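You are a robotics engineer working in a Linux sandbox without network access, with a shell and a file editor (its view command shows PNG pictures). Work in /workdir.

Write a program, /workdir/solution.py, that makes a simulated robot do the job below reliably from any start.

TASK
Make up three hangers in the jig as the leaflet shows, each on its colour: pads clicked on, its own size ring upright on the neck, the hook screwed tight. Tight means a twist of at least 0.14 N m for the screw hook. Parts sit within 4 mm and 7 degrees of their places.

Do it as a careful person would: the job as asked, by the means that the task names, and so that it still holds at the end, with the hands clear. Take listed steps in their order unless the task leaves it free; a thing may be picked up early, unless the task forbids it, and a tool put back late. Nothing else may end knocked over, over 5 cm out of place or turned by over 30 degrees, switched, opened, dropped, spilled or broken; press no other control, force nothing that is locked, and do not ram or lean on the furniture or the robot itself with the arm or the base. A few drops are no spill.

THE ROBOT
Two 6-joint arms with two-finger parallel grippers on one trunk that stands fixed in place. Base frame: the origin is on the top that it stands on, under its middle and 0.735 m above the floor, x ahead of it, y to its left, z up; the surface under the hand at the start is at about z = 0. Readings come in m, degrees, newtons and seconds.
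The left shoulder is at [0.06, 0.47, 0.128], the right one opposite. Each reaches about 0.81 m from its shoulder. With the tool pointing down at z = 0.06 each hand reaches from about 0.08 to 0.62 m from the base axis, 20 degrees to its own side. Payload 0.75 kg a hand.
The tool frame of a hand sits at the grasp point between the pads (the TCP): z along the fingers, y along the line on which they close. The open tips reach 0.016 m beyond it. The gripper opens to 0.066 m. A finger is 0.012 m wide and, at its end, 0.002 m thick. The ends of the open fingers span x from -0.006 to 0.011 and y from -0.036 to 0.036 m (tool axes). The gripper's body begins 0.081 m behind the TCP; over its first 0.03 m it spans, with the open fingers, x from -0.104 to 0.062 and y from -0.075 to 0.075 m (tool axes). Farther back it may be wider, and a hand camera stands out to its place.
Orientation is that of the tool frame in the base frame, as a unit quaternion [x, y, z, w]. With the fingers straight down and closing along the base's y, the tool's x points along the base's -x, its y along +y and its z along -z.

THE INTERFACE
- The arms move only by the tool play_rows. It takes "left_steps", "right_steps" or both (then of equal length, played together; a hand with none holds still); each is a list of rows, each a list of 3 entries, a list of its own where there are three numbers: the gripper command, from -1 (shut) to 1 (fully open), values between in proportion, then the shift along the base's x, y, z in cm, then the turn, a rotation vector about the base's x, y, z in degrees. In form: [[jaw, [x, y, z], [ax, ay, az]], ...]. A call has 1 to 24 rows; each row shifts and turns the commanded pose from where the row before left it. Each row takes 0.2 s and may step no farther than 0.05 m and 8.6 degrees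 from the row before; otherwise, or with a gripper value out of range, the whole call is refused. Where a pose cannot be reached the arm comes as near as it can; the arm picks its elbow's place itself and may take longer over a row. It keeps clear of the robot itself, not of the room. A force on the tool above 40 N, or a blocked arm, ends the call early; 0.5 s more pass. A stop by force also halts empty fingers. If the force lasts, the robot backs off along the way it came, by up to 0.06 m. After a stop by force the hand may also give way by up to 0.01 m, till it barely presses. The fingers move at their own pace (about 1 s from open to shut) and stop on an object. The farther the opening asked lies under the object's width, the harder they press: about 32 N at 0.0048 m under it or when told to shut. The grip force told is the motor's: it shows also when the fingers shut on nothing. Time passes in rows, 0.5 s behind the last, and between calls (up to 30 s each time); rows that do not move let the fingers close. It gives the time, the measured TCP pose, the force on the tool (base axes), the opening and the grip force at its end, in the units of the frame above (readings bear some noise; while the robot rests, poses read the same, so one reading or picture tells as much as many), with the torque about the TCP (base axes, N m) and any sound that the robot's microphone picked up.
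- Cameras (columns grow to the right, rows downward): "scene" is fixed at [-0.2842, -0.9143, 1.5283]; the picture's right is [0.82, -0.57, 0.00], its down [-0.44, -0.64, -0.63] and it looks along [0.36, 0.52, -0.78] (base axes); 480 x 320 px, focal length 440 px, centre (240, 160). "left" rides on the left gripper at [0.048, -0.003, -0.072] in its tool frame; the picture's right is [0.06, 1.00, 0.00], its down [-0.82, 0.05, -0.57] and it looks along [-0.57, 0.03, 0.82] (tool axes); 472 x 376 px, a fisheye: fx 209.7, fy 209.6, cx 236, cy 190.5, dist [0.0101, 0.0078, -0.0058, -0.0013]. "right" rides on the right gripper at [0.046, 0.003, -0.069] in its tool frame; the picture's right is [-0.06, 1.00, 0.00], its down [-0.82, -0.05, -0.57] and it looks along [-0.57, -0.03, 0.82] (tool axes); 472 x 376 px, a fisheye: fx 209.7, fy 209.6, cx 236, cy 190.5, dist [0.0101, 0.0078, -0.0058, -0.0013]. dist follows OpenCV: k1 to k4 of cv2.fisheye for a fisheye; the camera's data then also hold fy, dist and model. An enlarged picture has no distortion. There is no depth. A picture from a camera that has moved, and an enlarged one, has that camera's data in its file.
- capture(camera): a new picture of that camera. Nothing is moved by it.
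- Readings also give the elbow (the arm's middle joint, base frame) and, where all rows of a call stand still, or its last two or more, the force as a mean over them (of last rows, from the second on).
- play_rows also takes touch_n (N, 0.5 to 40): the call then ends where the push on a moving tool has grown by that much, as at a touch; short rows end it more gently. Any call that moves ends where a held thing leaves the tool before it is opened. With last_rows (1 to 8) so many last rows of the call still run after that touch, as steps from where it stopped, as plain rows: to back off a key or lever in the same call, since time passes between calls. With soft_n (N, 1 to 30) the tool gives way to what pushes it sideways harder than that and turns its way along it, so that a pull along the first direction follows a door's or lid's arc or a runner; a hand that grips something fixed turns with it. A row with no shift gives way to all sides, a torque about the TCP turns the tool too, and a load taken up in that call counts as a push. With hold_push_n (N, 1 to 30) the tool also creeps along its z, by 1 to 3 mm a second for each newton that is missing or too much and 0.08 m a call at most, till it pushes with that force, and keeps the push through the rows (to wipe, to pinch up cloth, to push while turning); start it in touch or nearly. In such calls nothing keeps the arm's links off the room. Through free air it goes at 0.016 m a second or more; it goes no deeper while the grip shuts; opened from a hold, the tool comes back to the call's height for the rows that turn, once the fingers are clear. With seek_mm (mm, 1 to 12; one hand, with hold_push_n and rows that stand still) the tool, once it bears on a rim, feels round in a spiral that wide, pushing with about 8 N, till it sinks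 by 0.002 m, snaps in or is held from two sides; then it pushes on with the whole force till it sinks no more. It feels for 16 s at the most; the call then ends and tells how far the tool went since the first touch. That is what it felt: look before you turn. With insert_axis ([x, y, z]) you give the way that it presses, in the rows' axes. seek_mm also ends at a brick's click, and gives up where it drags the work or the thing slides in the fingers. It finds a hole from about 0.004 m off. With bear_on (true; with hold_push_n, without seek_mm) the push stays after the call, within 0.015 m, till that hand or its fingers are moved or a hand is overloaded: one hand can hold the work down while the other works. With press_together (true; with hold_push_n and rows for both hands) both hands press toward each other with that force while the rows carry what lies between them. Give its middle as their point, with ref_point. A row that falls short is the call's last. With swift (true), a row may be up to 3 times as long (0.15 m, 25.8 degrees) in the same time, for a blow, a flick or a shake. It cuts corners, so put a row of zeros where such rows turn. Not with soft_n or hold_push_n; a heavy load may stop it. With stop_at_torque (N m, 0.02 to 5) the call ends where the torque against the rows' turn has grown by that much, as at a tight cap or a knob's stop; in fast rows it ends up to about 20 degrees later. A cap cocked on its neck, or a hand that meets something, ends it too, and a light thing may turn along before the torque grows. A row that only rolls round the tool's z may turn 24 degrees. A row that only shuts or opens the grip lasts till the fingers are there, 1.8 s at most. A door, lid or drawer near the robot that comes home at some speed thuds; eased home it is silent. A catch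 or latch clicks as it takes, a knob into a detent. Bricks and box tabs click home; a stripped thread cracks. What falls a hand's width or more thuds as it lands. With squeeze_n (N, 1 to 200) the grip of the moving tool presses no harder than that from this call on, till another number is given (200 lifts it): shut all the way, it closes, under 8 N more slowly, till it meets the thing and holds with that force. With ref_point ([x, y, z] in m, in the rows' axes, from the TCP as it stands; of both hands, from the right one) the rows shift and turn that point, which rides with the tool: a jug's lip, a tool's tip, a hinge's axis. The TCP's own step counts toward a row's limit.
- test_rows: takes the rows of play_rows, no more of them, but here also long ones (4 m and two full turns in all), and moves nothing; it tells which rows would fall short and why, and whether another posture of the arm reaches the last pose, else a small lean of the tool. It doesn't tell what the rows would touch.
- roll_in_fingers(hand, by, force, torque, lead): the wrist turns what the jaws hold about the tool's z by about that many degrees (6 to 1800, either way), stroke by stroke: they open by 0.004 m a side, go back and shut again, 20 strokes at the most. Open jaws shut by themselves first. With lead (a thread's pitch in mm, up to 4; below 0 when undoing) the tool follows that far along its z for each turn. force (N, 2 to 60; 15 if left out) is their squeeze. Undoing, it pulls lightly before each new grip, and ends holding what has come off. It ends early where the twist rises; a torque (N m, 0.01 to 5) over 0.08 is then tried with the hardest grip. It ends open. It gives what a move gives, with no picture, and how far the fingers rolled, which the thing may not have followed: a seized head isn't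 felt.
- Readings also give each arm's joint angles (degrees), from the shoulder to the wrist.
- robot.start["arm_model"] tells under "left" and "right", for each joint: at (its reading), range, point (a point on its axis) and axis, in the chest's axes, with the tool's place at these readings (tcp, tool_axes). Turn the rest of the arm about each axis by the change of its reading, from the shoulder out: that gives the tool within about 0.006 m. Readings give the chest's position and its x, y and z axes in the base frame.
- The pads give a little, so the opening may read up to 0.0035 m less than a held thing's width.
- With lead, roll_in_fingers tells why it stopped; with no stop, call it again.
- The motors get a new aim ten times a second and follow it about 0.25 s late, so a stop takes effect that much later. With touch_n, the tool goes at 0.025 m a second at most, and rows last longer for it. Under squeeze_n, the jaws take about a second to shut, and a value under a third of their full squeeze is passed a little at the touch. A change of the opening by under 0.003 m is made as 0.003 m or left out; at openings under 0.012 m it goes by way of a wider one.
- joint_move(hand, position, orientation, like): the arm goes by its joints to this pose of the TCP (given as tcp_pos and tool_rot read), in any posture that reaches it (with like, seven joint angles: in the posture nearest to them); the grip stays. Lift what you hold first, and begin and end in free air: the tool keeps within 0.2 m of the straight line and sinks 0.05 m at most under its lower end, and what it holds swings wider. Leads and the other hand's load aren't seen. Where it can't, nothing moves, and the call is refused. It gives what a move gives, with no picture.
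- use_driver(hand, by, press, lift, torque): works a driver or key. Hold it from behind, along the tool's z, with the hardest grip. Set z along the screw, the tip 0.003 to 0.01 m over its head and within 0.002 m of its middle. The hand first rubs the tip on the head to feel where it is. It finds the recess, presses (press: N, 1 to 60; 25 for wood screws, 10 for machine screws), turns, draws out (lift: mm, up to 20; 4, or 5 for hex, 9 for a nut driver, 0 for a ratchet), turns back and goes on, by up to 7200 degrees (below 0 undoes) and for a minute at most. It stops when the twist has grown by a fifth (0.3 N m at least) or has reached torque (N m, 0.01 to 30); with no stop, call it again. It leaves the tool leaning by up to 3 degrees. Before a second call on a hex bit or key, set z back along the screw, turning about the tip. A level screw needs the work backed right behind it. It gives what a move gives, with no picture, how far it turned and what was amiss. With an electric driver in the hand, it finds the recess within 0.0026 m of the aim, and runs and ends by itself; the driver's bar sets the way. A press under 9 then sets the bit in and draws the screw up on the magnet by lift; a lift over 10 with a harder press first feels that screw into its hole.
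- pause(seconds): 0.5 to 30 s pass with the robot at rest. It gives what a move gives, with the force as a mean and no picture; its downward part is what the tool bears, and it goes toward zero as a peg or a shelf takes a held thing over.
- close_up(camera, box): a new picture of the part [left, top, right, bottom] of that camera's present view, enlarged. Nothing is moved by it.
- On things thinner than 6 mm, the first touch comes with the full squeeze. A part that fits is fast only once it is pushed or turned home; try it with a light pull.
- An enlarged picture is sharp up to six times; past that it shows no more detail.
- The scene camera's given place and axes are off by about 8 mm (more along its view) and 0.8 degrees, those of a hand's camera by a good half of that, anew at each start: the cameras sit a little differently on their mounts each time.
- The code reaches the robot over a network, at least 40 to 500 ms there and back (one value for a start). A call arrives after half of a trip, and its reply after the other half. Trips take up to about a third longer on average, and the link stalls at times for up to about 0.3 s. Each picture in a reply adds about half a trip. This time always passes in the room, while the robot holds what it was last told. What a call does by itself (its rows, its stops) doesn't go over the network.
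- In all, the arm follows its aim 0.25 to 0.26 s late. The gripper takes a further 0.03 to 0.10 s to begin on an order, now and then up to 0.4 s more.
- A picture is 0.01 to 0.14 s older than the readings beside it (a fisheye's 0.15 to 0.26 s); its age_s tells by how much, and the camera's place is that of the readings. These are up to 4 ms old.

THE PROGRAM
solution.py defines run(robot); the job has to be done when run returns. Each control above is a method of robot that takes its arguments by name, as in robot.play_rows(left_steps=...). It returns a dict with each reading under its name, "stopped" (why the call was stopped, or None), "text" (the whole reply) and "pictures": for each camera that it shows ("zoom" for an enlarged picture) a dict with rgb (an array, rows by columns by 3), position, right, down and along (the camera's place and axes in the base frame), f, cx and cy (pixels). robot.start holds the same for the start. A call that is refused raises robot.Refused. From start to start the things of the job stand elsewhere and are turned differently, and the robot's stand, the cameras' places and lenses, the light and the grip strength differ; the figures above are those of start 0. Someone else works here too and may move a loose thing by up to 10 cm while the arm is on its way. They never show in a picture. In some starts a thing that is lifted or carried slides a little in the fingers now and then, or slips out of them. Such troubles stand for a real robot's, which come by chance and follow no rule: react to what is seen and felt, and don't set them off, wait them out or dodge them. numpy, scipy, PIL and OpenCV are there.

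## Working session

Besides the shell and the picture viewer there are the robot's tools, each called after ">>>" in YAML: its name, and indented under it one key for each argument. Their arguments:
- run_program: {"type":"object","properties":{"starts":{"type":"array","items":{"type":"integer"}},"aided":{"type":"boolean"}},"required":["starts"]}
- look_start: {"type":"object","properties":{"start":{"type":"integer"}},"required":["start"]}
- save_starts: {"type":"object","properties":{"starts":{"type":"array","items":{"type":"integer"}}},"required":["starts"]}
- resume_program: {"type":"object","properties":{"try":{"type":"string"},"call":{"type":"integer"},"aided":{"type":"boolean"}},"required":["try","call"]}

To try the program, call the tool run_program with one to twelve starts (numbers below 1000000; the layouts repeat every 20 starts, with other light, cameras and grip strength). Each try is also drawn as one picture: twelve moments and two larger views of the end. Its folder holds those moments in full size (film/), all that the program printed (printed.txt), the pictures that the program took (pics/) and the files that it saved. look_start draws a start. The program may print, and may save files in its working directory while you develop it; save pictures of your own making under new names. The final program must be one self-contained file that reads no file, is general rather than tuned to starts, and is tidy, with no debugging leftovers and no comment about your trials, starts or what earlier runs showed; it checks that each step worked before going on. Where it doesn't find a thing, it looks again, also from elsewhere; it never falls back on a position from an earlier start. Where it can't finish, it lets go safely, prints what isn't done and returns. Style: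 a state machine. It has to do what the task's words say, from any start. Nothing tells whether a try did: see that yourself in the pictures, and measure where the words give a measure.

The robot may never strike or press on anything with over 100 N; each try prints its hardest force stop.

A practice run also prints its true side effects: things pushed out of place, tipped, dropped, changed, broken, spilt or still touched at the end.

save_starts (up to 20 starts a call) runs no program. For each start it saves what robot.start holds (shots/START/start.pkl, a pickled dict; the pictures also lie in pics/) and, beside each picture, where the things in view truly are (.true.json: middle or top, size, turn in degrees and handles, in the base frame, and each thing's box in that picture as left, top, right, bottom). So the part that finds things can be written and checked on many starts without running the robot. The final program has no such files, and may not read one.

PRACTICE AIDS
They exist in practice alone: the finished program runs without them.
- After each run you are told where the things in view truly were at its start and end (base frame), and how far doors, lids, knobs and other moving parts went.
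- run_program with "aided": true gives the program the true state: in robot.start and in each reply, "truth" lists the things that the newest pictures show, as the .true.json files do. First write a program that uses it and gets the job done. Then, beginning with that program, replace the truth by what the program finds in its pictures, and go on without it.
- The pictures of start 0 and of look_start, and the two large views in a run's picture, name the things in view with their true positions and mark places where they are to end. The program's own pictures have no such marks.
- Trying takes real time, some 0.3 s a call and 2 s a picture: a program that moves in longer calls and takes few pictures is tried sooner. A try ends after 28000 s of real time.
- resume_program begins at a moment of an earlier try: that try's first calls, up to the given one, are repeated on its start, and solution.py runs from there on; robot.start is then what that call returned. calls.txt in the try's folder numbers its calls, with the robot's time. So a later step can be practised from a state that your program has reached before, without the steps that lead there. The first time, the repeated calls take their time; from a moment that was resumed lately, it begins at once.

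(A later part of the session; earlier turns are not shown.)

View /workdir/view/t.png

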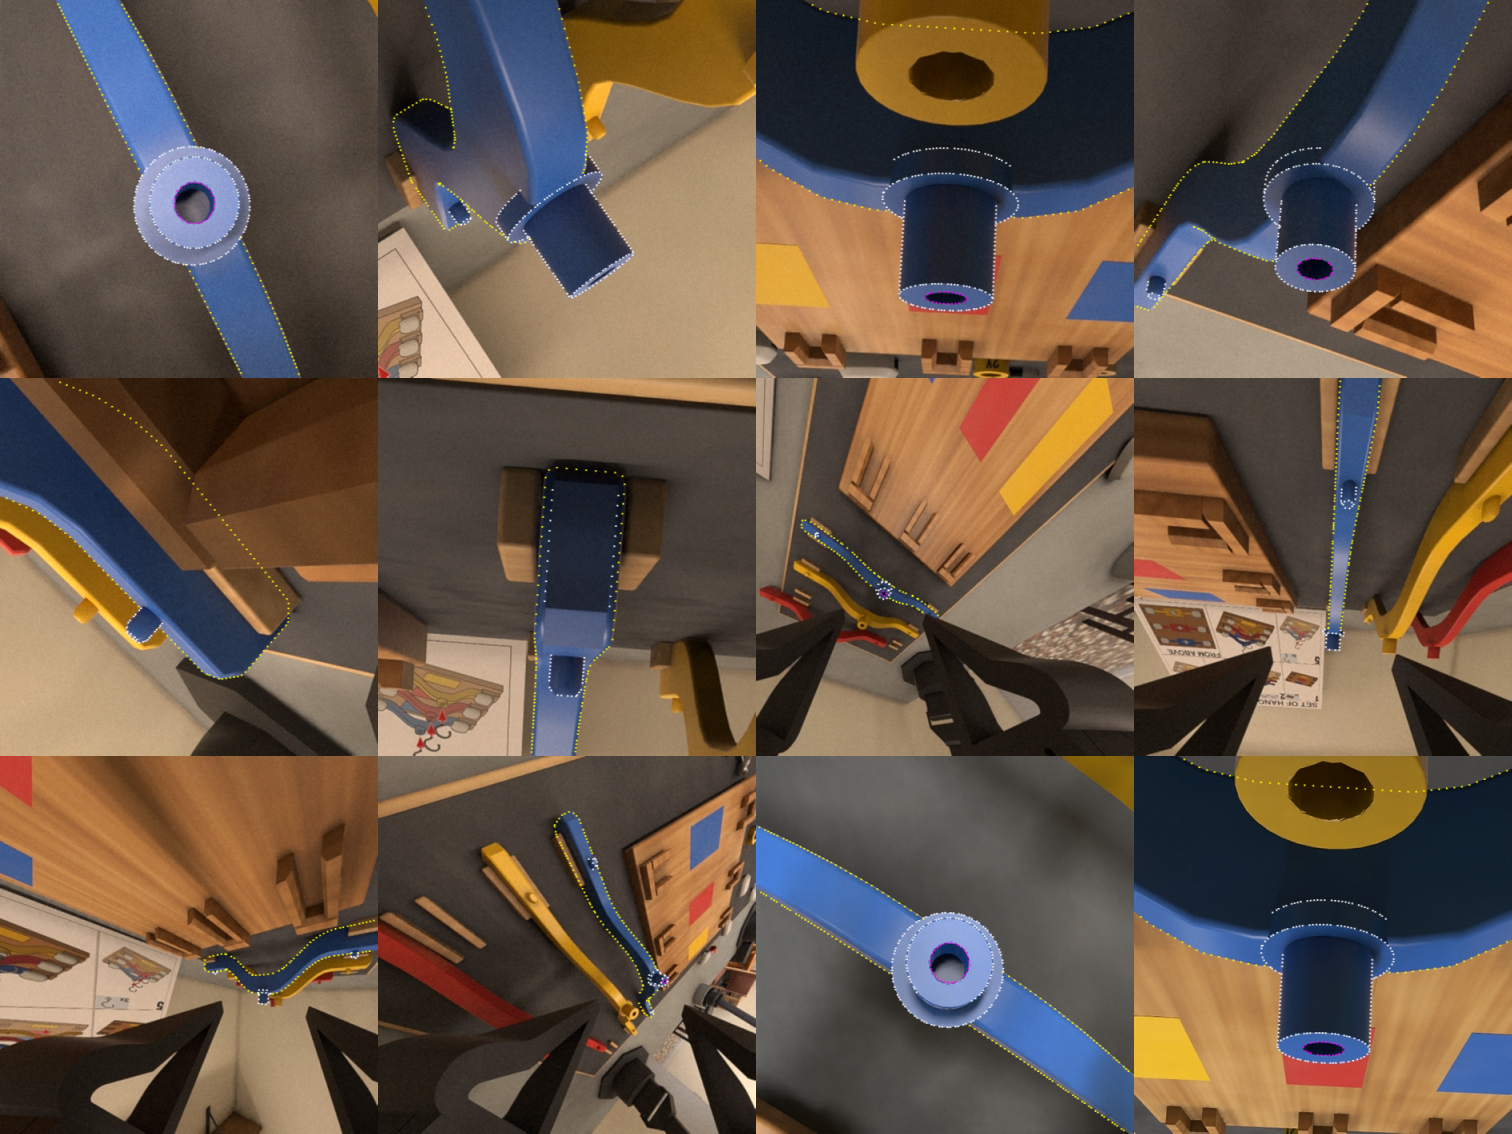

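```bash
cd /workdir && ls -la . src dev && wc -l src/*.py dev/*.py && cat src/a_geometry.py src/b_vision.py
```

```text
.:
total 40
drwxr-xr-x  9 agent agent 4096 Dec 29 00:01 .
drwxr-xr-x 22 root  root  4096 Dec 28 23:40 ..
drwxr-xr-x  3 agent agent 4096 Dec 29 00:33 dev
drwxr-xr-x  2 agent agent 4096 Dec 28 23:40 pics
drwxr-xr-x 22 agent agent 4096 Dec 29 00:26 runs
drwxr-xr-x 22 agent agent 4096 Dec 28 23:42 shots
-rw-r--r--  1 agent agent 2658 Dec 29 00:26 solution.py
drwxr-xr-x  3 agent agent 4096 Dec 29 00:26 src
drwxr-xr-x  3 agent agent 4096 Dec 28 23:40 start0
drwxr-xr-x  2 agent agent 4096 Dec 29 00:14 view

dev:
total 291936
drwxr-xr-x 3 agent agent      4096 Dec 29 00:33 .
drwxr-xr-x 9 agent agent      4096 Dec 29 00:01 ..
drwxr-xr-x 2 agent agent      4096 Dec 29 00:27 __pycache__
-rw-r--r-- 1 agent agent       625 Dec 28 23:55 an1.py
-rw-r--r-- 1 agent agent       324 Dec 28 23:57 an2.py
-rw-r--r-- 1 agent agent       825 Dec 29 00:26 boot.py
-rw-r--r-- 1 agent agent      2811 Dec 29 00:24 bundle.py
-rw-r--r-- 1 agent agent       890 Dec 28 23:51 cmdtrack.py
-rw-r--r-- 1 agent agent  57794646 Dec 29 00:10 fing.pkl
-rw-r--r-- 1 agent agent       819 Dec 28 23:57 grid.py
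-rw-r--r-- 1 agent agent    223352 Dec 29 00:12 kin.pkl
-rw-r--r-- 1 agent agent      1476 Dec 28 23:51 kin0.py
-rw-r--r-- 1 agent agent      5171 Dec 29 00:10 lib.py
-rw-r--r-- 1 agent agent      1631 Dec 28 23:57 m1.py
-rw-r--r-- 1 agent agent       499 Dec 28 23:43 mont.py
-rw-r--r-- 1 agent agent      2180 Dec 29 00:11 mounts.pkl
-rw-r--r-- 1 agent agent      1089 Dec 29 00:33 parts.py
-rw-r--r-- 1 agent agent      4058 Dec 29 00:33 pm.py
-rw-r--r-- 1 agent agent   9223611 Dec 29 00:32 scenes.pkl
-rw-r--r-- 1 agent agent       625 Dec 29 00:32 stops.py
-rw-r--r-- 1 agent agent 231533089 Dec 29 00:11 survey.pkl
-rw-r--r-- 1 agent agent       562 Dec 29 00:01 t1.py
-rw-r--r-- 1 agent agent       956 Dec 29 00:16 t10.py
-rw-r--r-- 1 agent agent      1919 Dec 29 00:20 t11.py
-rw-r--r-- 1 agent agent      1756 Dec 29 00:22 t12.py
-rw-r--r-- 1 agent agent       655 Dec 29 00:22 t13.py
-rw-r--r-- 1 agent agent      1152 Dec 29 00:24 t14.py
-rw-r--r-- 1 agent agent       594 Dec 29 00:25 t15.py
-rw-r--r-- 1 agent agent      1111 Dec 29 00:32 t16.py
-rw-r--r-- 1 agent agent       448 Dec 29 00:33 t17.py
-rw-r--r-- 1 agent agent       502 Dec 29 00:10 t2.py
-rw-r--r-- 1 agent agent      1028 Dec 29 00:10 t3.py
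-rw-r--r-- 1 agent agent       480 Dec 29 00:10 t4.py
-rw-r--r-- 1 agent agent      1329 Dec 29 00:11 t5.py
-rw-r--r-- 1 agent agent      1633 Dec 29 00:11 t6.py
-rw-r--r-- 1 agent agent      1640 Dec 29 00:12 t7.py
-rw-r--r-- 1 agent agent      2512 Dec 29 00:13 t8.py
-rw-r--r-- 1 agent agent      1746 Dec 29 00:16 t9.py
-rw-r--r-- 1 agent agent      1083 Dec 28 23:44 tile.py
-rw-r--r-- 1 agent agent       899 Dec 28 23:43 truth.py
-rw-r--r-- 1 agent agent      1587 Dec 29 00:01 vis.py

src:
total 72
drwxr-xr-x 3 agent agent  4096 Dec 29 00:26 .
drwxr-xr-x 9 agent agent  4096 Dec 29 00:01 ..
drwxr-xr-x 2 agent agent  4096 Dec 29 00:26 __pycache__
-rw-r--r-- 1 agent agent  7656 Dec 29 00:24 a_geometry.py
-rw-r--r-- 1 agent agent 10502 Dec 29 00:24 b_vision.py
-rw-r--r-- 1 agent agent  3316 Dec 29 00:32 c_models.py
-rw-r--r-- 1 agent agent  9800 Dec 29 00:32 e_kinematics.py
-rw-r--r-- 1 agent agent 12456 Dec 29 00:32 f_arm.py
-rw-r--r-- 1 agent agent  4212 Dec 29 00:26 g_setup.py
  202 src/a_geometry.py
  203 src/b_vision.py
   71 src/c_models.py
  199 src/e_kinematics.py
  258 src/f_arm.py
   93 src/g_setup.py
   15 dev/an1.py
    7 dev/an2.py
   18 dev/boot.py
   39 dev/bundle.py
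   16 dev/cmdtrack.py
   14 dev/grid.py
   31 dev/kin0.py
  102 dev/lib.py
   20 dev/m1.py
    8 dev/mont.py
   17 dev/parts.py
   60 dev/pm.py
   10 dev/stops.py
   15 dev/t1.py
   17 dev/t10.py
   29 dev/t11.py
   22 dev/t12.py
    9 dev/t13.py
   18 dev/t14.py
   12 dev/t15.py
   19 dev/t16.py
    9 dev/t17.py
    9 dev/t2.py
   17 dev/t3.py
    9 dev/t4.py
   28 dev/t5.py
   29 dev/t6.py
   31 dev/t7.py
   37 dev/t8.py
   31 dev/t9.py
   18 dev/tile.py
   15 dev/truth.py
   28 dev/vis.py
 1785 total
import itertools
import math

import cv2
import numpy as np
from scipy.spatial import ConvexHull
from scipy.spatial.transform import Rotation

MM = 0.001
X, Y, Z = np.eye(3)


# ---------------------------------------------------------------------------------------------
# Rigid poses (4 x 4 matrices; metres and degrees)
# ---------------------------------------------------------------------------------------------

def turn(vector):
    """Rotation matrix of a rotation vector in degrees."""
    return cv2.Rodrigues(np.radians(np.asarray(vector, float)))[0]


def turn_of(matrix):
    return Rotation.from_matrix(matrix[:3, :3]).as_rotvec(degrees=True)


def pose(place=(0, 0, 0), rotation=None):
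    result = np.eye(4)
    result[:3, 3] = place
    if rotation is not None:
        result[:3, :3] = rotation
    return result


def spin(vector):
    return pose(rotation=turn(vector))


def inv(frame):
    return pose(-frame[:3, :3].T @ frame[:3, 3], frame[:3, :3].T)


def tidy(frame):
    """Clears a pose of rounding errors."""
    return pose(frame[:3, 3], Rotation.from_matrix(frame[:3, :3]).as_matrix())


def nudge(change):
    """The pose of a shift (m) and a rotation vector (radians)."""
    return pose(change[:3], turn(np.degrees(change[3:])))


def put(frame, points):
    return np.asarray(points, float) @ frame[:3, :3].T + frame[:3, 3]


def norm(vector):
    return float(np.linalg.norm(vector))


def unit(vectors):
    return vectors / np.maximum(np.linalg.norm(vectors, axis=-1, keepdims=True), 1e-12)


def angle(a, b):
    return math.degrees(math.atan2(norm(np.cross(a, b)), np.dot(a, b)))


def heading(vector):
    return math.degrees(math.atan2(vector[1], vector[0]))


def wrap(degrees, period=360):
    return (degrees + period / 2) % period - period / 2


def swing(a, b):
    """The least rotation that takes direction a to direction b."""
    return turn(unit(np.cross(a, b)) * angle(a, b))


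def gap(a, b):
    """Distance and angle between two poses."""
    return norm(a[:3, 3] - b[:3, 3]), norm(turn_of(inv(a) @ b))


def blend(a, b, share):
    return pose(a[:3, 3] + share * (b[:3, 3] - a[:3, 3]),
                a[:3, :3] @ turn(share * turn_of(inv(a) @ b)))


def about(point, rotation):
    """The motion that turns things about a point."""
    return pose(point - rotation @ point, rotation)


# ---------------------------------------------------------------------------------------------
# Shapes: edges to be matched in pictures, and convex lumps that hide things or are in the way
# ---------------------------------------------------------------------------------------------

ANY, BRIGHT, DARK, WOOD, RED, YELLOW, BLUE = range(7)


class Lump:
    def __init__(self, points):
        hull = ConvexHull(points)
        self.points = points[hull.vertices]
        self.planes = np.unique(hull.equations.round(7), axis=0)
        self.centre = (self.points.min(0) + self.points.max(0)) / 2
        self.radius = np.linalg.norm(self.points - self.centre, axis=1).max()

    def blocks(self, points, eye, grow):
        """Which of the points it hides from the eye."""
        ways = points - eye
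        share = np.clip(ways @ (self.centre - eye) / (ways * ways).sum(1), 0, 1)
        miss = np.linalg.norm(eye + share[:, None] * ways - self.centre, axis=1)
        near = np.flatnonzero(miss < self.radius + 2 * abs(grow))
        hidden = np.zeros(len(points), bool)
        if len(near):
            rate = ways[near] @ self.planes[:, :3].T
            rate[np.abs(rate) < 1e-12] = 1e-12
            cross = (grow - self.planes[:, 3] - self.planes[:, :3] @ eye) / rate
            enter = np.where(rate < 0, cross, 0).max(1)
            hidden[near] = enter < np.where(rate > 0, cross, 1).min(1).clip(max=1)
        return hidden

    def distance(self, points):
        """A lower bound of the points' distance from it, below zero inside."""
        return (points @ self.planes[:, :3].T + self.planes[:, 3]).max(1)


class Shape:
    """Sizes are given in mm and kept in m."""

    def __init__(self, spacing):
        self.spacing = spacing
        self.lumps = []
        self.samples = np.zeros((0, 15))

    def lump(self, points):
        self.lumps.append(Lump(np.reshape(points, (-1, 3)) * MM))

    def edges(self, starts, ends, faces_a, faces_b, colour, creased, spacing=None):
        """Samples edges that lie between faces of the given normals."""
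        lengths = np.linalg.norm(ends - starts, axis=1)
        counts = np.ceil(lengths / (spacing or self.spacing) - 0.0123).astype(int)
        index = np.repeat(np.arange(len(counts)), counts)
        share = (np.arange(len(index)) - (counts.cumsum() - counts)[index] + 0.5) / counts[index]
        points = starts[index] + share[:, None] * (ends - starts)[index]
        self.samples = np.vstack([self.samples, np.column_stack([
            points * MM, unit(ends - starts)[index], faces_a[index], faces_b[index],
            np.full(len(index), colour), np.broadcast_to(creased, len(counts))[index],
            (lengths[index] / counts[index]) * MM])])

    def mark(self, corners, colour, spacing=None):
        """The border of a flat patch that faces up, of that colour to the left of the way round."""
        starts = np.asarray(corners, float)
        ends = np.roll(starts, -1, 0)
        up = np.tile(Z, (len(starts), 1))
        self.edges(starts, ends, up, unit(np.cross(ends - starts, up)), colour, 2, spacing)

    def loft(self, loops, colour, crease=40, solid=True, spacing=None):
        """A closed surface through loops that have the same number of points."""
        loops = np.asarray(loops, float)
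        closed = np.allclose(loops[0], loops[-1])
        ahead = np.roll(loops, -1, 1)
        faces = np.cross(ahead[1:] - loops[:-1], loops[1:] - ahead[:-1])
        caps = np.cross(loops, ahead).sum(1)
        volume = (faces * loops[:-1]).sum() + caps[-1] @ loops[-1, 0] - caps[0] @ loops[0, 0]
        faces, caps = unit(faces) * np.sign(volume), unit(caps) * np.sign(volume)
        flat = np.ones((1, loops.shape[1], 1))
        below = np.concatenate([faces[-1:] if closed else -caps[0] * flat, faces])
        above = np.concatenate([faces, faces[:1] if closed else caps[-1] * flat])
        last = len(loops) - closed
        for group in ((loops[:last], ahead[:last], below[:last], above[:last]),
                      (loops[:-1], loops[1:], faces, np.roll(faces, 1, 1))):
            starts, ends, a, b = (part.reshape(-1, 3) for part in group)
            bend = (a * b).sum(1)
            keep = bend < 1 - 1e-6
            self.edges(starts[keep], ends[keep], a[keep], b[keep], colour,
                       bend[keep] < math.cos(math.radians(crease)), spacing)
        if solid:
            self.lump(loops)

    def box(self, low, high, colour, **options):
        self.loft([[(low[0], low[1], z), (high[0], low[1], z), (high[0], high[1], z),
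                    (low[0], high[1], z)] for z in (low[2], high[2])], colour, **options)

    def lathe(self, profile, colour, centre=(0, 0, 0), sides=32, **options):
        """A body of revolution about z, from (radius, height) pairs."""
        self.loft([circle(radius, height, sides) + centre for radius, height in profile],
                  colour, **options)

    def blocks(self, points, eye, grow):
        hidden = np.zeros(len(points), bool)
        for lump in self.lumps:
            hidden |= lump.blocks(points, eye, grow)
        return hidden


def circle(radius, height, sides):
    steps = np.arange(sides) * 2 * math.pi / sides
    return np.column_stack([radius * np.cos(steps), radius * np.sin(steps), np.full(sides, height)])
from a_geometry import *  # DEV


# ---------------------------------------------------------------------------------------------
# Pictures, and the fitting of shapes to their edges
# ---------------------------------------------------------------------------------------------

class View:
    """A picture. Its frame has x to the right, y down and z along the line of sight."""

    def __init__(self, picture):
        self.rgb = np.asarray(picture["rgb"])
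        self.frame = pose(picture["position"], Rotation.from_matrix(np.column_stack(
            [picture["right"], picture["down"], picture["along"]])).as_matrix())
        self.focal = np.array([picture["f"], picture.get("fy", picture["f"])])
        self.middle = np.array([picture["cx"], picture["cy"]]) - 0.5
        self.dist = np.asarray(picture["dist"]) if picture.get("model") == "fisheye" else None
        self.height, self.width = self.rgb.shape[:2]
        self.screens = []

    def bend(self, theta):
        return theta * (1 + sum(k * theta ** (2 * n + 2) for n, k in enumerate(self.dist)))

    def project(self, local):
        """Pixels of points that are given in the camera's frame."""
        if self.dist is None:
            scale = 1 / np.maximum(local[..., 2], 1e-4)
        else:
            radius = np.maximum(np.hypot(local[..., 0], local[..., 1]), 1e-9)
            scale = self.bend(np.minimum(np.arctan2(radius, local[..., 2]), 1.4)) / radius
        return local[..., :2] * scale[..., None] * self.focal + self.middle

    def pixels(self, points):
        return self.project(put(inv(self.frame), points))

    def rays(self, pixels):
        """Directions in the base frame."""
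        flat = (np.asarray(pixels, float) - self.middle) / self.focal
        depth = np.ones(flat.shape[:-1])
        if self.dist is not None:
            radius = np.maximum(np.linalg.norm(flat, axis=-1), 1e-9)
            theta = radius.copy()
            for _ in range(4):
                theta = np.minimum(theta + radius - self.bend(theta), 1.45)
            depth = radius / np.tan(theta)
        return unit(np.concatenate([flat, depth[..., None]], -1)) @ self.frame[:3, :3].T

    def on_level(self, pixels, height):
        rays = self.rays(pixels)
        eye = self.frame[:3, 3]
        return eye + rays * ((height - eye[2]) / np.minimum(rays[..., 2:], -0.05))

    def shows(self, pixels, border=3):
        inside = ((pixels > border) & (pixels < [self.width - 1 - border, self.height - 1 - border]))
        inside = inside.all(-1)
        if self.dist is not None:
            offset = pixels - self.middle
            inside &= (np.linalg.norm(offset, axis=-1) < 226 - border) & (offset[..., 1] < 135)
        return inside

    def screened(self, points):
        """Which points (base frame) lie behind what rides with the camera."""
        hidden = np.zeros(len(points), bool)
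        for shape, place, grow in self.screens:
            back = inv(self.frame @ place)
            hidden |= shape.blocks(put(back, points), put(back, self.frame[:3, 3]), grow)
        return hidden

    def colours(self, pixels):
        pixels = pixels.astype(np.float32)
        return cv2.remap(self.rgb.astype(np.float32), pixels[..., 0], pixels[..., 1],
                         cv2.INTER_LINEAR, borderMode=cv2.BORDER_REPLICATE)


def tint(rgb, colour):
    """A measure that is higher on a thing of that colour than round it."""
    r, g, b = rgb[..., 0], rgb[..., 1], rgb[..., 2]
    total = r + g + b + 30
    if colour in (BRIGHT, DARK):
        return np.log(total) * (0.35 if colour == BRIGHT else -0.35)
    if colour == WOOD:
        return (r - b) / total + 0.15 * np.log(total)
    if colour == YELLOW:
        return 1.5 * (g - b) / total + 0.05 * np.log(total)
    return (r - g) / total if colour == RED else (b - r) / total


class Outline:
    """The edges of a placed shape that a view should show."""

    def __init__(self, view, shape, place, others=(), pitch=5.0, only=None):
        self.view = view
        samples = shape.samples if only is None else shape.samples[only(shape.samples[:, :3])]
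        eye = put(inv(place), view.frame[:3, 3])
        sight = unit(eye - samples[:, :3])
        face_a, face_b = (samples[:, 6:9] * sight).sum(1), (samples[:, 9:12] * sight).sum(1)
        creased = samples[:, 13]
        rim = ((face_a > 0) != (face_b > 0)) & (creased < 2)
        keep = rim | ((creased == 1) & (np.minimum(face_a, face_b) > 0.08))
        keep |= (creased == 2) & (face_a > 0.15)
        samples, rim = samples[keep], rim[keep] | (creased[keep] == 2)
        points = put(place, samples[:, :3])
        pixels = view.pixels(points)
        along = view.pixels(points + samples[:, 3:6] @ place[:3, :3].T * 1e-5) - pixels
        length = np.linalg.norm(along, axis=1) * 1e5 * samples[:, 14]
        keep = np.flatnonzero(view.shows(pixels) & ((points - view.frame[:3, 3]) @ view.frame[:3, 2] > 0.01))
        keep = keep[np.diff(np.floor(np.cumsum(np.minimum(length[keep] / pitch, 1)) + 0.5), prepend=0) > 0]
        keep = keep[~view.screened(points[keep])]
        for other, where in ((shape, place), *others):
            back = inv(where)
            keep = keep[~other.blocks(put(back, points[keep]), put(back, view.frame[:3, 3]), -0.25 * MM)]
        samples = samples[keep]
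        self.local, self.pixels, self.along = samples[:, :3], pixels[keep], unit(along[keep])
        outward = (samples[:, 6:9] * (samples[:, 13:14] < 2) + samples[:, 9:12]) @ place[:3, :3].T
        across = self.along[:, ::-1] * [1, -1]
        sense = ((view.pixels(points[keep] + outward * 1e-5) - self.pixels) * across).sum(1)
        self.across = across * np.where(sense < 0, -1, 1)[:, None]
        self.colour = np.where(rim[keep], samples[:, 12], ANY)

    def find(self, reach):
        """Notes the three best edges across each sample: their offsets and strengths."""
        stride = max(1.0, reach / 14)
        steps = np.arange(-math.ceil(reach / stride) - 4, math.ceil(reach / stride) + 5) * stride
        self.offsets = self.strengths = np.zeros((0, 3))
        if not len(self.pixels):
            return
        line = self.pixels[:, None] + steps[:, None] * self.across[:, None]
        taps = np.array([-1.5, 0, 1.5]) * stride
        rgb = self.view.colours(np.concatenate([line + t * self.along[:, None] for t in taps]))
        rgb = rgb.reshape(3, len(line), -1, 3).mean(0)
        inner, outer = (rgb[:, :-4] + rgb[:, 1:-3]) / 2, (rgb[:, 3:-1] + rgb[:, 4:]) / 2
        step = 0.35 * np.linalg.norm(np.log((inner + 10) / (outer + 10)), axis=2) / math.sqrt(3)
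        for colour in np.unique(self.colour[self.colour != ANY]):
            rows = self.colour == colour
            step[rows] = tint(inner[rows], colour) - tint(outer[rows], colour)
        middle = step[:, 1:-1]
        peaks = np.where((middle >= step[:, :-2]) & (middle > step[:, 2:]), middle, 0)
        peaks *= self.view.shows(line[:, 3:-3], 1)
        best = np.argsort(-peaks, 1)[:, :3]
        rows = np.arange(len(line))[:, None]
        window = rgb[rows[..., None], best[..., None] + np.arange(7)]
        first, last = window[:, :, :2].mean(2), window[:, :, -2:].mean(2)
        change = (first - last)[:, :, None]
        share = ((window - last[:, :, None]) * change).sum(3) / ((change * change).sum(3) + 1e-6)
        shift = np.clip(share[:, :, 1:-1].clip(-0.1, 1.1).sum(2) - 2.5, -1.5, 1.5)
        self.offsets = steps[best + 3] + shift * stride
        self.strengths = np.clip((peaks[rows, best] - 0.015) / 0.07, 0, 1)


class Fit:
    """Moves a pivot, and the shapes that ride on it, till their edges lie on those in the views.

    spread holds the doubt of the first guess, along (m) and about (degrees) the pivot's axes.
    reaches are the widths of the search in pixels, one for each round. parts lists the shapes
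    with their poses on the pivot, or gives that list for a view.
    """

    def __init__(self, views, parts, pivot, spread, reaches, others=(), only=None, pitch=5.0):
        sigma = np.concatenate([spread[:3], np.radians(spread[3:])])
        self.pivot = pivot = tidy(pivot)
        for reach in reaches:
            self.outlines = []
            for view in views:
                riders = parts(view) if callable(parts) else parts
                placed = [(shape, self.pivot @ place) for shape, place in riders]
                for n, (shape, place) in enumerate(placed):
                    rest = [*placed[:n], *placed[n + 1:], *others]
                    outline = Outline(view, shape, place, rest, pitch, only)
                    outline.find(reach)
                    outline.riding = put(riders[n][1], outline.local)
                    self.outlines.append(outline)
            self.count = sum(len(outline.pixels) for outline in self.outlines)
            self.share, self.doubt = 0.0, np.diag(sigma ** 2)
            if self.count < 8:
                break
            self.settle(pivot, sigma, reach)
        self.motion = self.pivot @ inv(pivot)
        self.error = math.sqrt(np.trace(self.doubt[:3, :3]))

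    def shifts(self, pivot):
        return np.concatenate([((o.view.pixels(put(pivot, o.riding)) - o.pixels) * o.across).sum(1)
                               for o in self.outlines])

    def settle(self, start, sigma, reach):
        offsets = np.concatenate([outline.offsets for outline in self.outlines])
        strengths = np.concatenate([outline.strengths for outline in self.outlines])
        origin = self.pivot
        slope = np.column_stack([self.shifts(origin @ nudge(step)) for step in np.eye(6) * 1e-5]) * 1e5
        moved = inv(start) @ origin
        before = np.concatenate([moved[:3, 3], np.radians(turn_of(moved))])
        change = np.zeros(6)
        for width in np.geomspace(max(reach / 2, 1), max(reach / 10, 0.6), 10):
            miss = offsets - (slope @ change)[:, None]
            weight = strengths * np.exp(-0.5 * (miss / width) ** 2)
            weight /= weight.sum(1, keepdims=True) + 0.1
            scale = 1 / (4 * width ** 2)
            normal = scale * (slope.T * weight.sum(1)) @ slope + np.diag(sigma ** -2.0)
            pull = scale * slope.T @ (weight * miss).sum(1) - (before + change) / sigma ** 2
            change += np.linalg.solve(normal, pull)
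        self.pivot = origin @ nudge(change)
        self.doubt = np.linalg.inv(normal)
        self.matched = (strengths * (np.abs(miss) < max(1.5, reach / 5))).max(1)
        self.share = float(np.mean(self.matched > 0.25))
```

```bash
cd /workdir && cat src/c_models.py src/e_kinematics.py
```

```text
from b_vision import *  # DEV

BOARD = np.array([165.1, 420.5])
BOARD_TOP = 11.0
SOCKETS = [(115.4, -351.3), (115.4, -283.3), (115.4, -215.2)]
SOCKET_TOP = 24.7
PLATE_TOP = 31.0
PITCH = 80.0
PATCHES = {YELLOW: -1, RED: 0, BLUE: 1}


def make_bench():
    """The jig on its board, with the hook sockets and the hanger rack; the jig's middle is the origin."""
    bench = Shape(4)
    bench.box((-109.5, -154.5, BOARD_TOP), (109.5, 154.5, PLATE_TOP), WOOD)
    rail = [(0, PLATE_TOP), (8.4, PLATE_TOP), (8.4, 43), (2.5, 43), (0, 39.1)]
    stop = [(0, PLATE_TOP), (11, PLATE_TOP), (11, 43), (2.5, 43), (0, 39.1)]
    for colour, k in PATCHES.items():
        x = k * PITCH
        bench.mark([(x + dx, y, PLATE_TOP) for dx, y in ((-20, -45), (20, -45), (20, 45), (-20, 45))], colour, 2)
        bench.lathe([(9.3, BOARD_TOP), (9.3, SOCKET_TOP)], WOOD, (*SOCKETS[k + 1], 0), 24)
        for end in (-1, 1):
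            bench.loft([[(x + dx, end * (140.9 + dy), z) for dy, z in stop] for dx in (-14.85, 14.85)],
                       ANY, 30, spacing=2)
            for side in (-1, 1):
                bench.loft([[(x + side * (6.45 + dx), end * y, z) for dx, z in rail] for y in (105, 140.9)],
                           ANY, 30, spacing=2)
                y = 277.6 + 62.3 * k
                bench.box((end * 105.5, y + side * 6.6, BOARD_TOP), (end * 135, y + side * 12.5, 22), WOOD)
    a, b = BOARD - 5
    bench.mark([(-a, -b, BOARD_TOP), (-a, b, BOARD_TOP), (a, b, BOARD_TOP), (a, -b, BOARD_TOP)], WOOD)
    bench.lump([(x * BOARD[0], y * BOARD[1], z) for x in (-1, 1) for y in (-1, 1) for z in (0, BOARD_TOP - 0.3)])
    return bench


def make_surroundings():
    """The leaflet on its stand, the tub and the two walls, all a little larger than they are."""
    things = Shape(9)
    things.lump([(x, y, z) for y in (-290, 270) for x, z in ((188, 0), (335, 290), (420, 290), (420, 0))])
    for low, high in (((-170, -760, 0), (240, -545, 85)), ((-500, 640, 0), (500, 760, 900)),
                      ((400, -760, 0), (500, 760, 900))):
        things.lump(list(itertools.product(*zip(low, high))))
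    return things


def make_stand():
    """The robot's own fixed parts, in its base frame."""
    stand = Shape(9)
    for x, y, radius, top in ((0, 0, 62, 900), (60, 470, 115, 50), (60, -470, 115, 50), (60, 470, 85, 200),
                              (60, -470, 85, 200)):
        stand.lump([circle(radius, z, 12) + (x, y, 0) for z in (0, top)])
    return stand


def make_finger(side):
    finger = Shape(0.7)
    tip = [(-1.5, -0.07, 16), (8.53, -0.07, 16), (8.53, 1.52, 16), (-1.5, 1.52, 16)]
    root = [(-18.1, 4.59, -30), (17.39, 4.59, -30), (17.39, 22.59, -30), (-18.1, 17.6, -30)]
    finger.loft(np.array([tip, root]) * [1, side, 1], DARK, crease=179)
    finger.lump(np.array(root + [(x, y, -58) for x in (-29, 23) for y in (7, 28)]) * [1, side, 1])
    finger.lump([(x, side * y, z) for x, z in ((-29, -50), (20, -42), (29, -45), (33, -56), (22, -81),
                                              (-24, -81)) for y in (6, 30)])
    return finger


BENCH, SURROUNDINGS, STAND = make_bench(), make_surroundings(), make_stand()
FINGERS = {side: make_finger(side) for side in (-1, 1)}


def fingers_at(opening):
    return [(FINGERS[side], pose((0, side * opening / 2, 0))) for side in (-1, 1)]
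from c_models import *  # DEV


# ---------------------------------------------------------------------------------------------
# Kinematics. The world frame is the jig's: its origin lies on the table under the jig's middle.
# ---------------------------------------------------------------------------------------------

SHOULDERS = {"left": np.array([0.06, 0.47, 0.128]), "right": np.array([0.06, -0.47, 0.128])}
UPPER_ARM, FOREARM, WRIST = np.array([0.05955, 0, 0.3]), 0.3, 0.1997
JOINT_LOW = np.array([-120, -70, 27, -140, 12, -169])
JOINT_HIGH = np.array([120, 66, 150, 140, 121, 169])
DOWNWARD = np.diag([-1.0, 1.0, -1.0])


def hinge(axis, degrees):
    """Rotation matrices about the y (1) or z (2) axis."""
    radians = np.radians(degrees)
    a, b = (axis + 1) % 3, (axis + 2) % 3
    result = np.zeros(np.shape(radians) + (3, 3))
    result[..., axis, axis] = 1
    result[..., a, a] = result[..., b, b] = np.cos(radians)
    result[..., b, a] = np.sin(radians)
    result[..., a, b] = -np.sin(radians)
    return result


def links(joints):
    """The elbow, the wrist and the tool's pose, from the shoulder."""
    q = np.moveaxis(joints, -1, 0)
    waist = hinge(2, q[0])
    forearm = waist @ hinge(1, q[1] + q[2])
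    elbow = waist @ hinge(1, q[1]) @ UPPER_ARM
    wrist = elbow + FOREARM * forearm[..., 2]
    tool = np.zeros(q.shape[1:] + (4, 4))
    tool[..., :3, :3] = forearm @ hinge(2, q[3]) @ hinge(1, q[4]) @ hinge(2, q[5])
    tool[..., :3, 3] = wrist + WRIST * tool[..., :3, 2]
    tool[..., 3, 3] = 1
    return elbow, wrist, tool


def solve(tool):
    """Joint angles for tool poses that are given from the shoulder; out of reach the elbow is straight."""
    wrist = tool[..., :3, 3] - WRIST * tool[..., :3, 2]
    upper, crook = norm(UPPER_ARM), math.atan2(UPPER_ARM[0], UPPER_ARM[2])
    bend = np.arccos(np.clip(((wrist ** 2).sum(-1) - upper ** 2 - FOREARM ** 2) / (2 * upper * FOREARM), -1, 1))
    waist = np.degrees(np.arctan2(wrist[..., 1], wrist[..., 0]))
    lift = np.degrees(np.arctan2(np.hypot(wrist[..., 0], wrist[..., 1]), wrist[..., 2]) - crook
                      - np.arctan2(FOREARM * np.sin(bend), upper + FOREARM * np.cos(bend)))
    elbow = np.degrees(bend + crook)
    rest = np.swapaxes(hinge(2, waist) @ hinge(1, lift + elbow), -1, -2) @ tool[..., :3, :3]
    return np.stack([waist, lift, elbow, np.degrees(np.arctan2(rest[..., 1, 2], rest[..., 0, 2])),
                     np.degrees(np.arccos(np.clip(rest[..., 2, 2], -1, 1))),
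                     np.degrees(np.arctan2(rest[..., 2, 1], -rest[..., 2, 0]))], -1)


def leeway(joints):
    """How many degrees the joints keep from the ends of their working range."""
    return np.minimum(joints - JOINT_LOW, JOINT_HIGH - joints).min(-1)


def pointing(yaw=0.0, lean=0.0):
    """The tool pointing down, then leant towards where its camera looks, which is along yaw."""
    return turn(Z * yaw) @ turn(Y * -lean) @ DOWNWARD


def differences(a, b):
    """Poses b as small shifts and turns (radians) in the axes of poses a."""
    back = np.swapaxes(a[..., :3, :3], -1, -2)
    shift = (back @ (b[..., :3, 3] - a[..., :3, 3])[..., None])[..., 0]
    return np.concatenate([shift, Rotation.from_matrix(back @ b[..., :3, :3]).as_rotvec()], -1)


class Kinematics:
    """Where the tool truly is at given joint readings, as learnt from pictures of the bench.

    The unknowns are the shoulder's pose, the zero of each joint and a small offset of the tool.
    """

    PRIOR = np.concatenate([[0.04, 0.04, 0.005], np.radians([0.6, 0.6, 5, 0.8, 0.8, 0.8, 3.5, 1.5, 4]),
                            [0.0015] * 3, np.radians([0.4] * 3)])
    SCATTER = np.concatenate([[0.4 * MM] * 3, np.radians([0.1] * 3)])

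    def __init__(self, shoulder):
        self.origin = shoulder
        self.values = np.zeros(18)
        self.doubt = np.diag(self.PRIOR ** 2)
        self.sightings = []

    @property
    def shoulder(self):
        return self.origin @ nudge(self.values[:6])

    def tool(self, joints, values=None):
        values = self.values if values is None else values
        return self.origin @ nudge(values[:6]) @ links(joints + np.degrees(values[6:12]))[2] @ nudge(values[12:])

    def joints(self, tools):
        return solve(inv(self.shoulder) @ tools @ inv(nudge(self.values[12:]))) - np.degrees(self.values[6:12])

    def slopes(self, joints):
        now = self.tool(joints)
        return np.stack([differences(now, self.tool(joints, self.values + step))
                         for step in np.eye(18) * 1e-6], -1) * 1e6

    def spread(self, joints):
        """The doubt of the tool's pose, along (m) and about (degrees) its own axes."""
        slopes = self.slopes(joints)
        sigma = np.sqrt(np.diag(slopes @ self.doubt @ slopes.T) + self.SCATTER ** 2)
        return np.concatenate([sigma[:3], np.degrees(sigma[3:])])

    def learn(self, joints, tool, doubt):
        self.sightings.append((joints, tool, np.linalg.inv(doubt + np.diag(self.SCATTER ** 2))))
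        joints, tools, weights = map(np.array, zip(*self.sightings))
        for attempt in range(4 if len(joints) < 12 else 2):
            misses, slopes = differences(self.tool(joints), tools), self.slopes(joints)
            surprise = np.einsum("ni,nij,nj->n", misses, weights, misses)
            trust = 1 / (1 + surprise / 20) if attempt or len(joints) >= 12 else np.ones(len(joints))
            weighted = np.swapaxes(slopes, 1, 2) @ (weights * trust[:, None, None])
            self.doubt = np.linalg.inv((weighted @ slopes).sum(0) + np.diag(self.PRIOR ** -2.0))
            self.values = self.values + self.doubt @ (
                (weighted @ misses[..., None]).sum(0)[:, 0] - self.values / self.PRIOR ** 2)


# ---------------------------------------------------------------------------------------------
# Keeping clear of things
# ---------------------------------------------------------------------------------------------

def crate(low, high, spacing):
    """Points all over a box, in m, from sizes in mm."""
    axes = [np.linspace(a, b, math.ceil((b - a) / spacing) + 1) for a, b in zip(low, high)]
    points = np.stack(np.meshgrid(*axes), -1).reshape(-1, 3)
    return points[(np.isclose(points, low) | np.isclose(points, high)).any(1)] * MM


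def finger_points():
    """Points on the finger that lies towards +y, from its inner face at the tip."""
    sections = np.array([(16, -1.5, 8.5, 0, 1.6), (-30, -18, 17.5, 4.6, 22), (-55, -29, 34, 6, 30),
                         (-81, -24, 22, 6, 30)])
    rows = []
    for z in (16, 12, 8, 3, -2, -8, -14, -21, -29, -37, -46, -55, -66):
        low, high, inner, outer = (np.interp(-z, -sections[:, 0], sections[:, n]) for n in range(1, 5))
        rows += [(x, y, z) for x in np.linspace(low, high, math.ceil((high - low) / 9) + 1)
                 for y in np.linspace(inner, outer, math.ceil((outer - inner) / 9) + 1)]
    return np.array(rows) * MM


FINGER_POINTS = finger_points()
BODY_POINTS = np.vstack([crate((-23, -75, -108), (23, 75, -81), 16), crate((-34, -30, -135), (34, 30, -85), 20),
                         crate((-104, -23, -135), (-50, 23, -84), 18), crate((42, -10, -88), (62, 10, -66), 22)])


class Room:
    """The height of everything that stands on the table."""

    CELL = 2 * MM
    CORNER = np.array([-0.5, -0.76])
    SIZE = (500, 760)

    def __init__(self, items, ground=None):
        self.heights = np.zeros(self.SIZE, np.float32) if ground is None else ground.heights.copy()
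        self.widened = {}
        for shape, place in items:
            for lump in shape.lumps:
                self.stamp(lump, place)

    def cells(self, points):
        cells = np.rint((points[..., :2] - self.CORNER) / self.CELL).astype(int)
        return cells[..., 0].clip(0, self.SIZE[0] - 1), cells[..., 1].clip(0, self.SIZE[1] - 1)

    def stamp(self, lump, place):
        window = tuple(slice(max(c.min() - 1, 0), c.max() + 2) for c in self.cells(put(place, lump.points)))
        x, y = (self.CORNER[n] + np.arange(self.SIZE[n])[window[n]] * self.CELL for n in (0, 1))
        normals = lump.planes[:, :3] @ place[:3, :3].T
        room = normals @ place[:3, 3] - lump.planes[:, 3] + np.hypot(normals[:, 0], normals[:, 1]) * self.CELL / 2
        rise = np.where(np.abs(normals[:, 2]) < 1e-6, 1e-6, normals[:, 2])
        levels = (room - x[:, None, None] * normals[:, 0] - y[:, None] * normals[:, 1]) / rise
        top = np.minimum(levels[..., rise > 0].min(-1), put(place, lump.points)[:, 2].max())
        solid = top >= levels[..., rise < 0].max(-1)
        self.heights[window] = np.maximum(self.heights[window], np.where(solid, top, 0))

    def level(self, points, radius=0.0):
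        """The greatest height within a radius of each point."""
        cells = round(radius / self.CELL)
        if cells not in self.widened:
            form = cv2.MORPH_ELLIPSE if 1 < cells < 8 else cv2.MORPH_RECT
            self.widened[cells] = cv2.dilate(self.heights, cv2.getStructuringElement(form, (2 * cells + 1,) * 2))
        return self.widened[cells][self.cells(points)]

    def headroom(self, tools, points, radius):
        """How far points that ride on each pose stay above things."""
        spots = points @ np.swapaxes(tools[..., :3, :3], -1, -2) + tools[..., None, :3, 3]
        return (spots[..., 2] - self.level(spots, radius)).min(-1)

    def admits(self, tools, opening, margin, under=None):
        """Whether the hand is clear at each pose: by margin to the sides, by under below the fingers."""
        finger = FINGER_POINTS + Y * opening / 2
        under = margin if under is None else under
        return ((self.headroom(tools, np.vstack([finger, finger * [1, -1, 1]]), margin) > under)
                & (self.headroom(tools, BODY_POINTS, margin + 7 * MM) > margin + 2 * MM))
```

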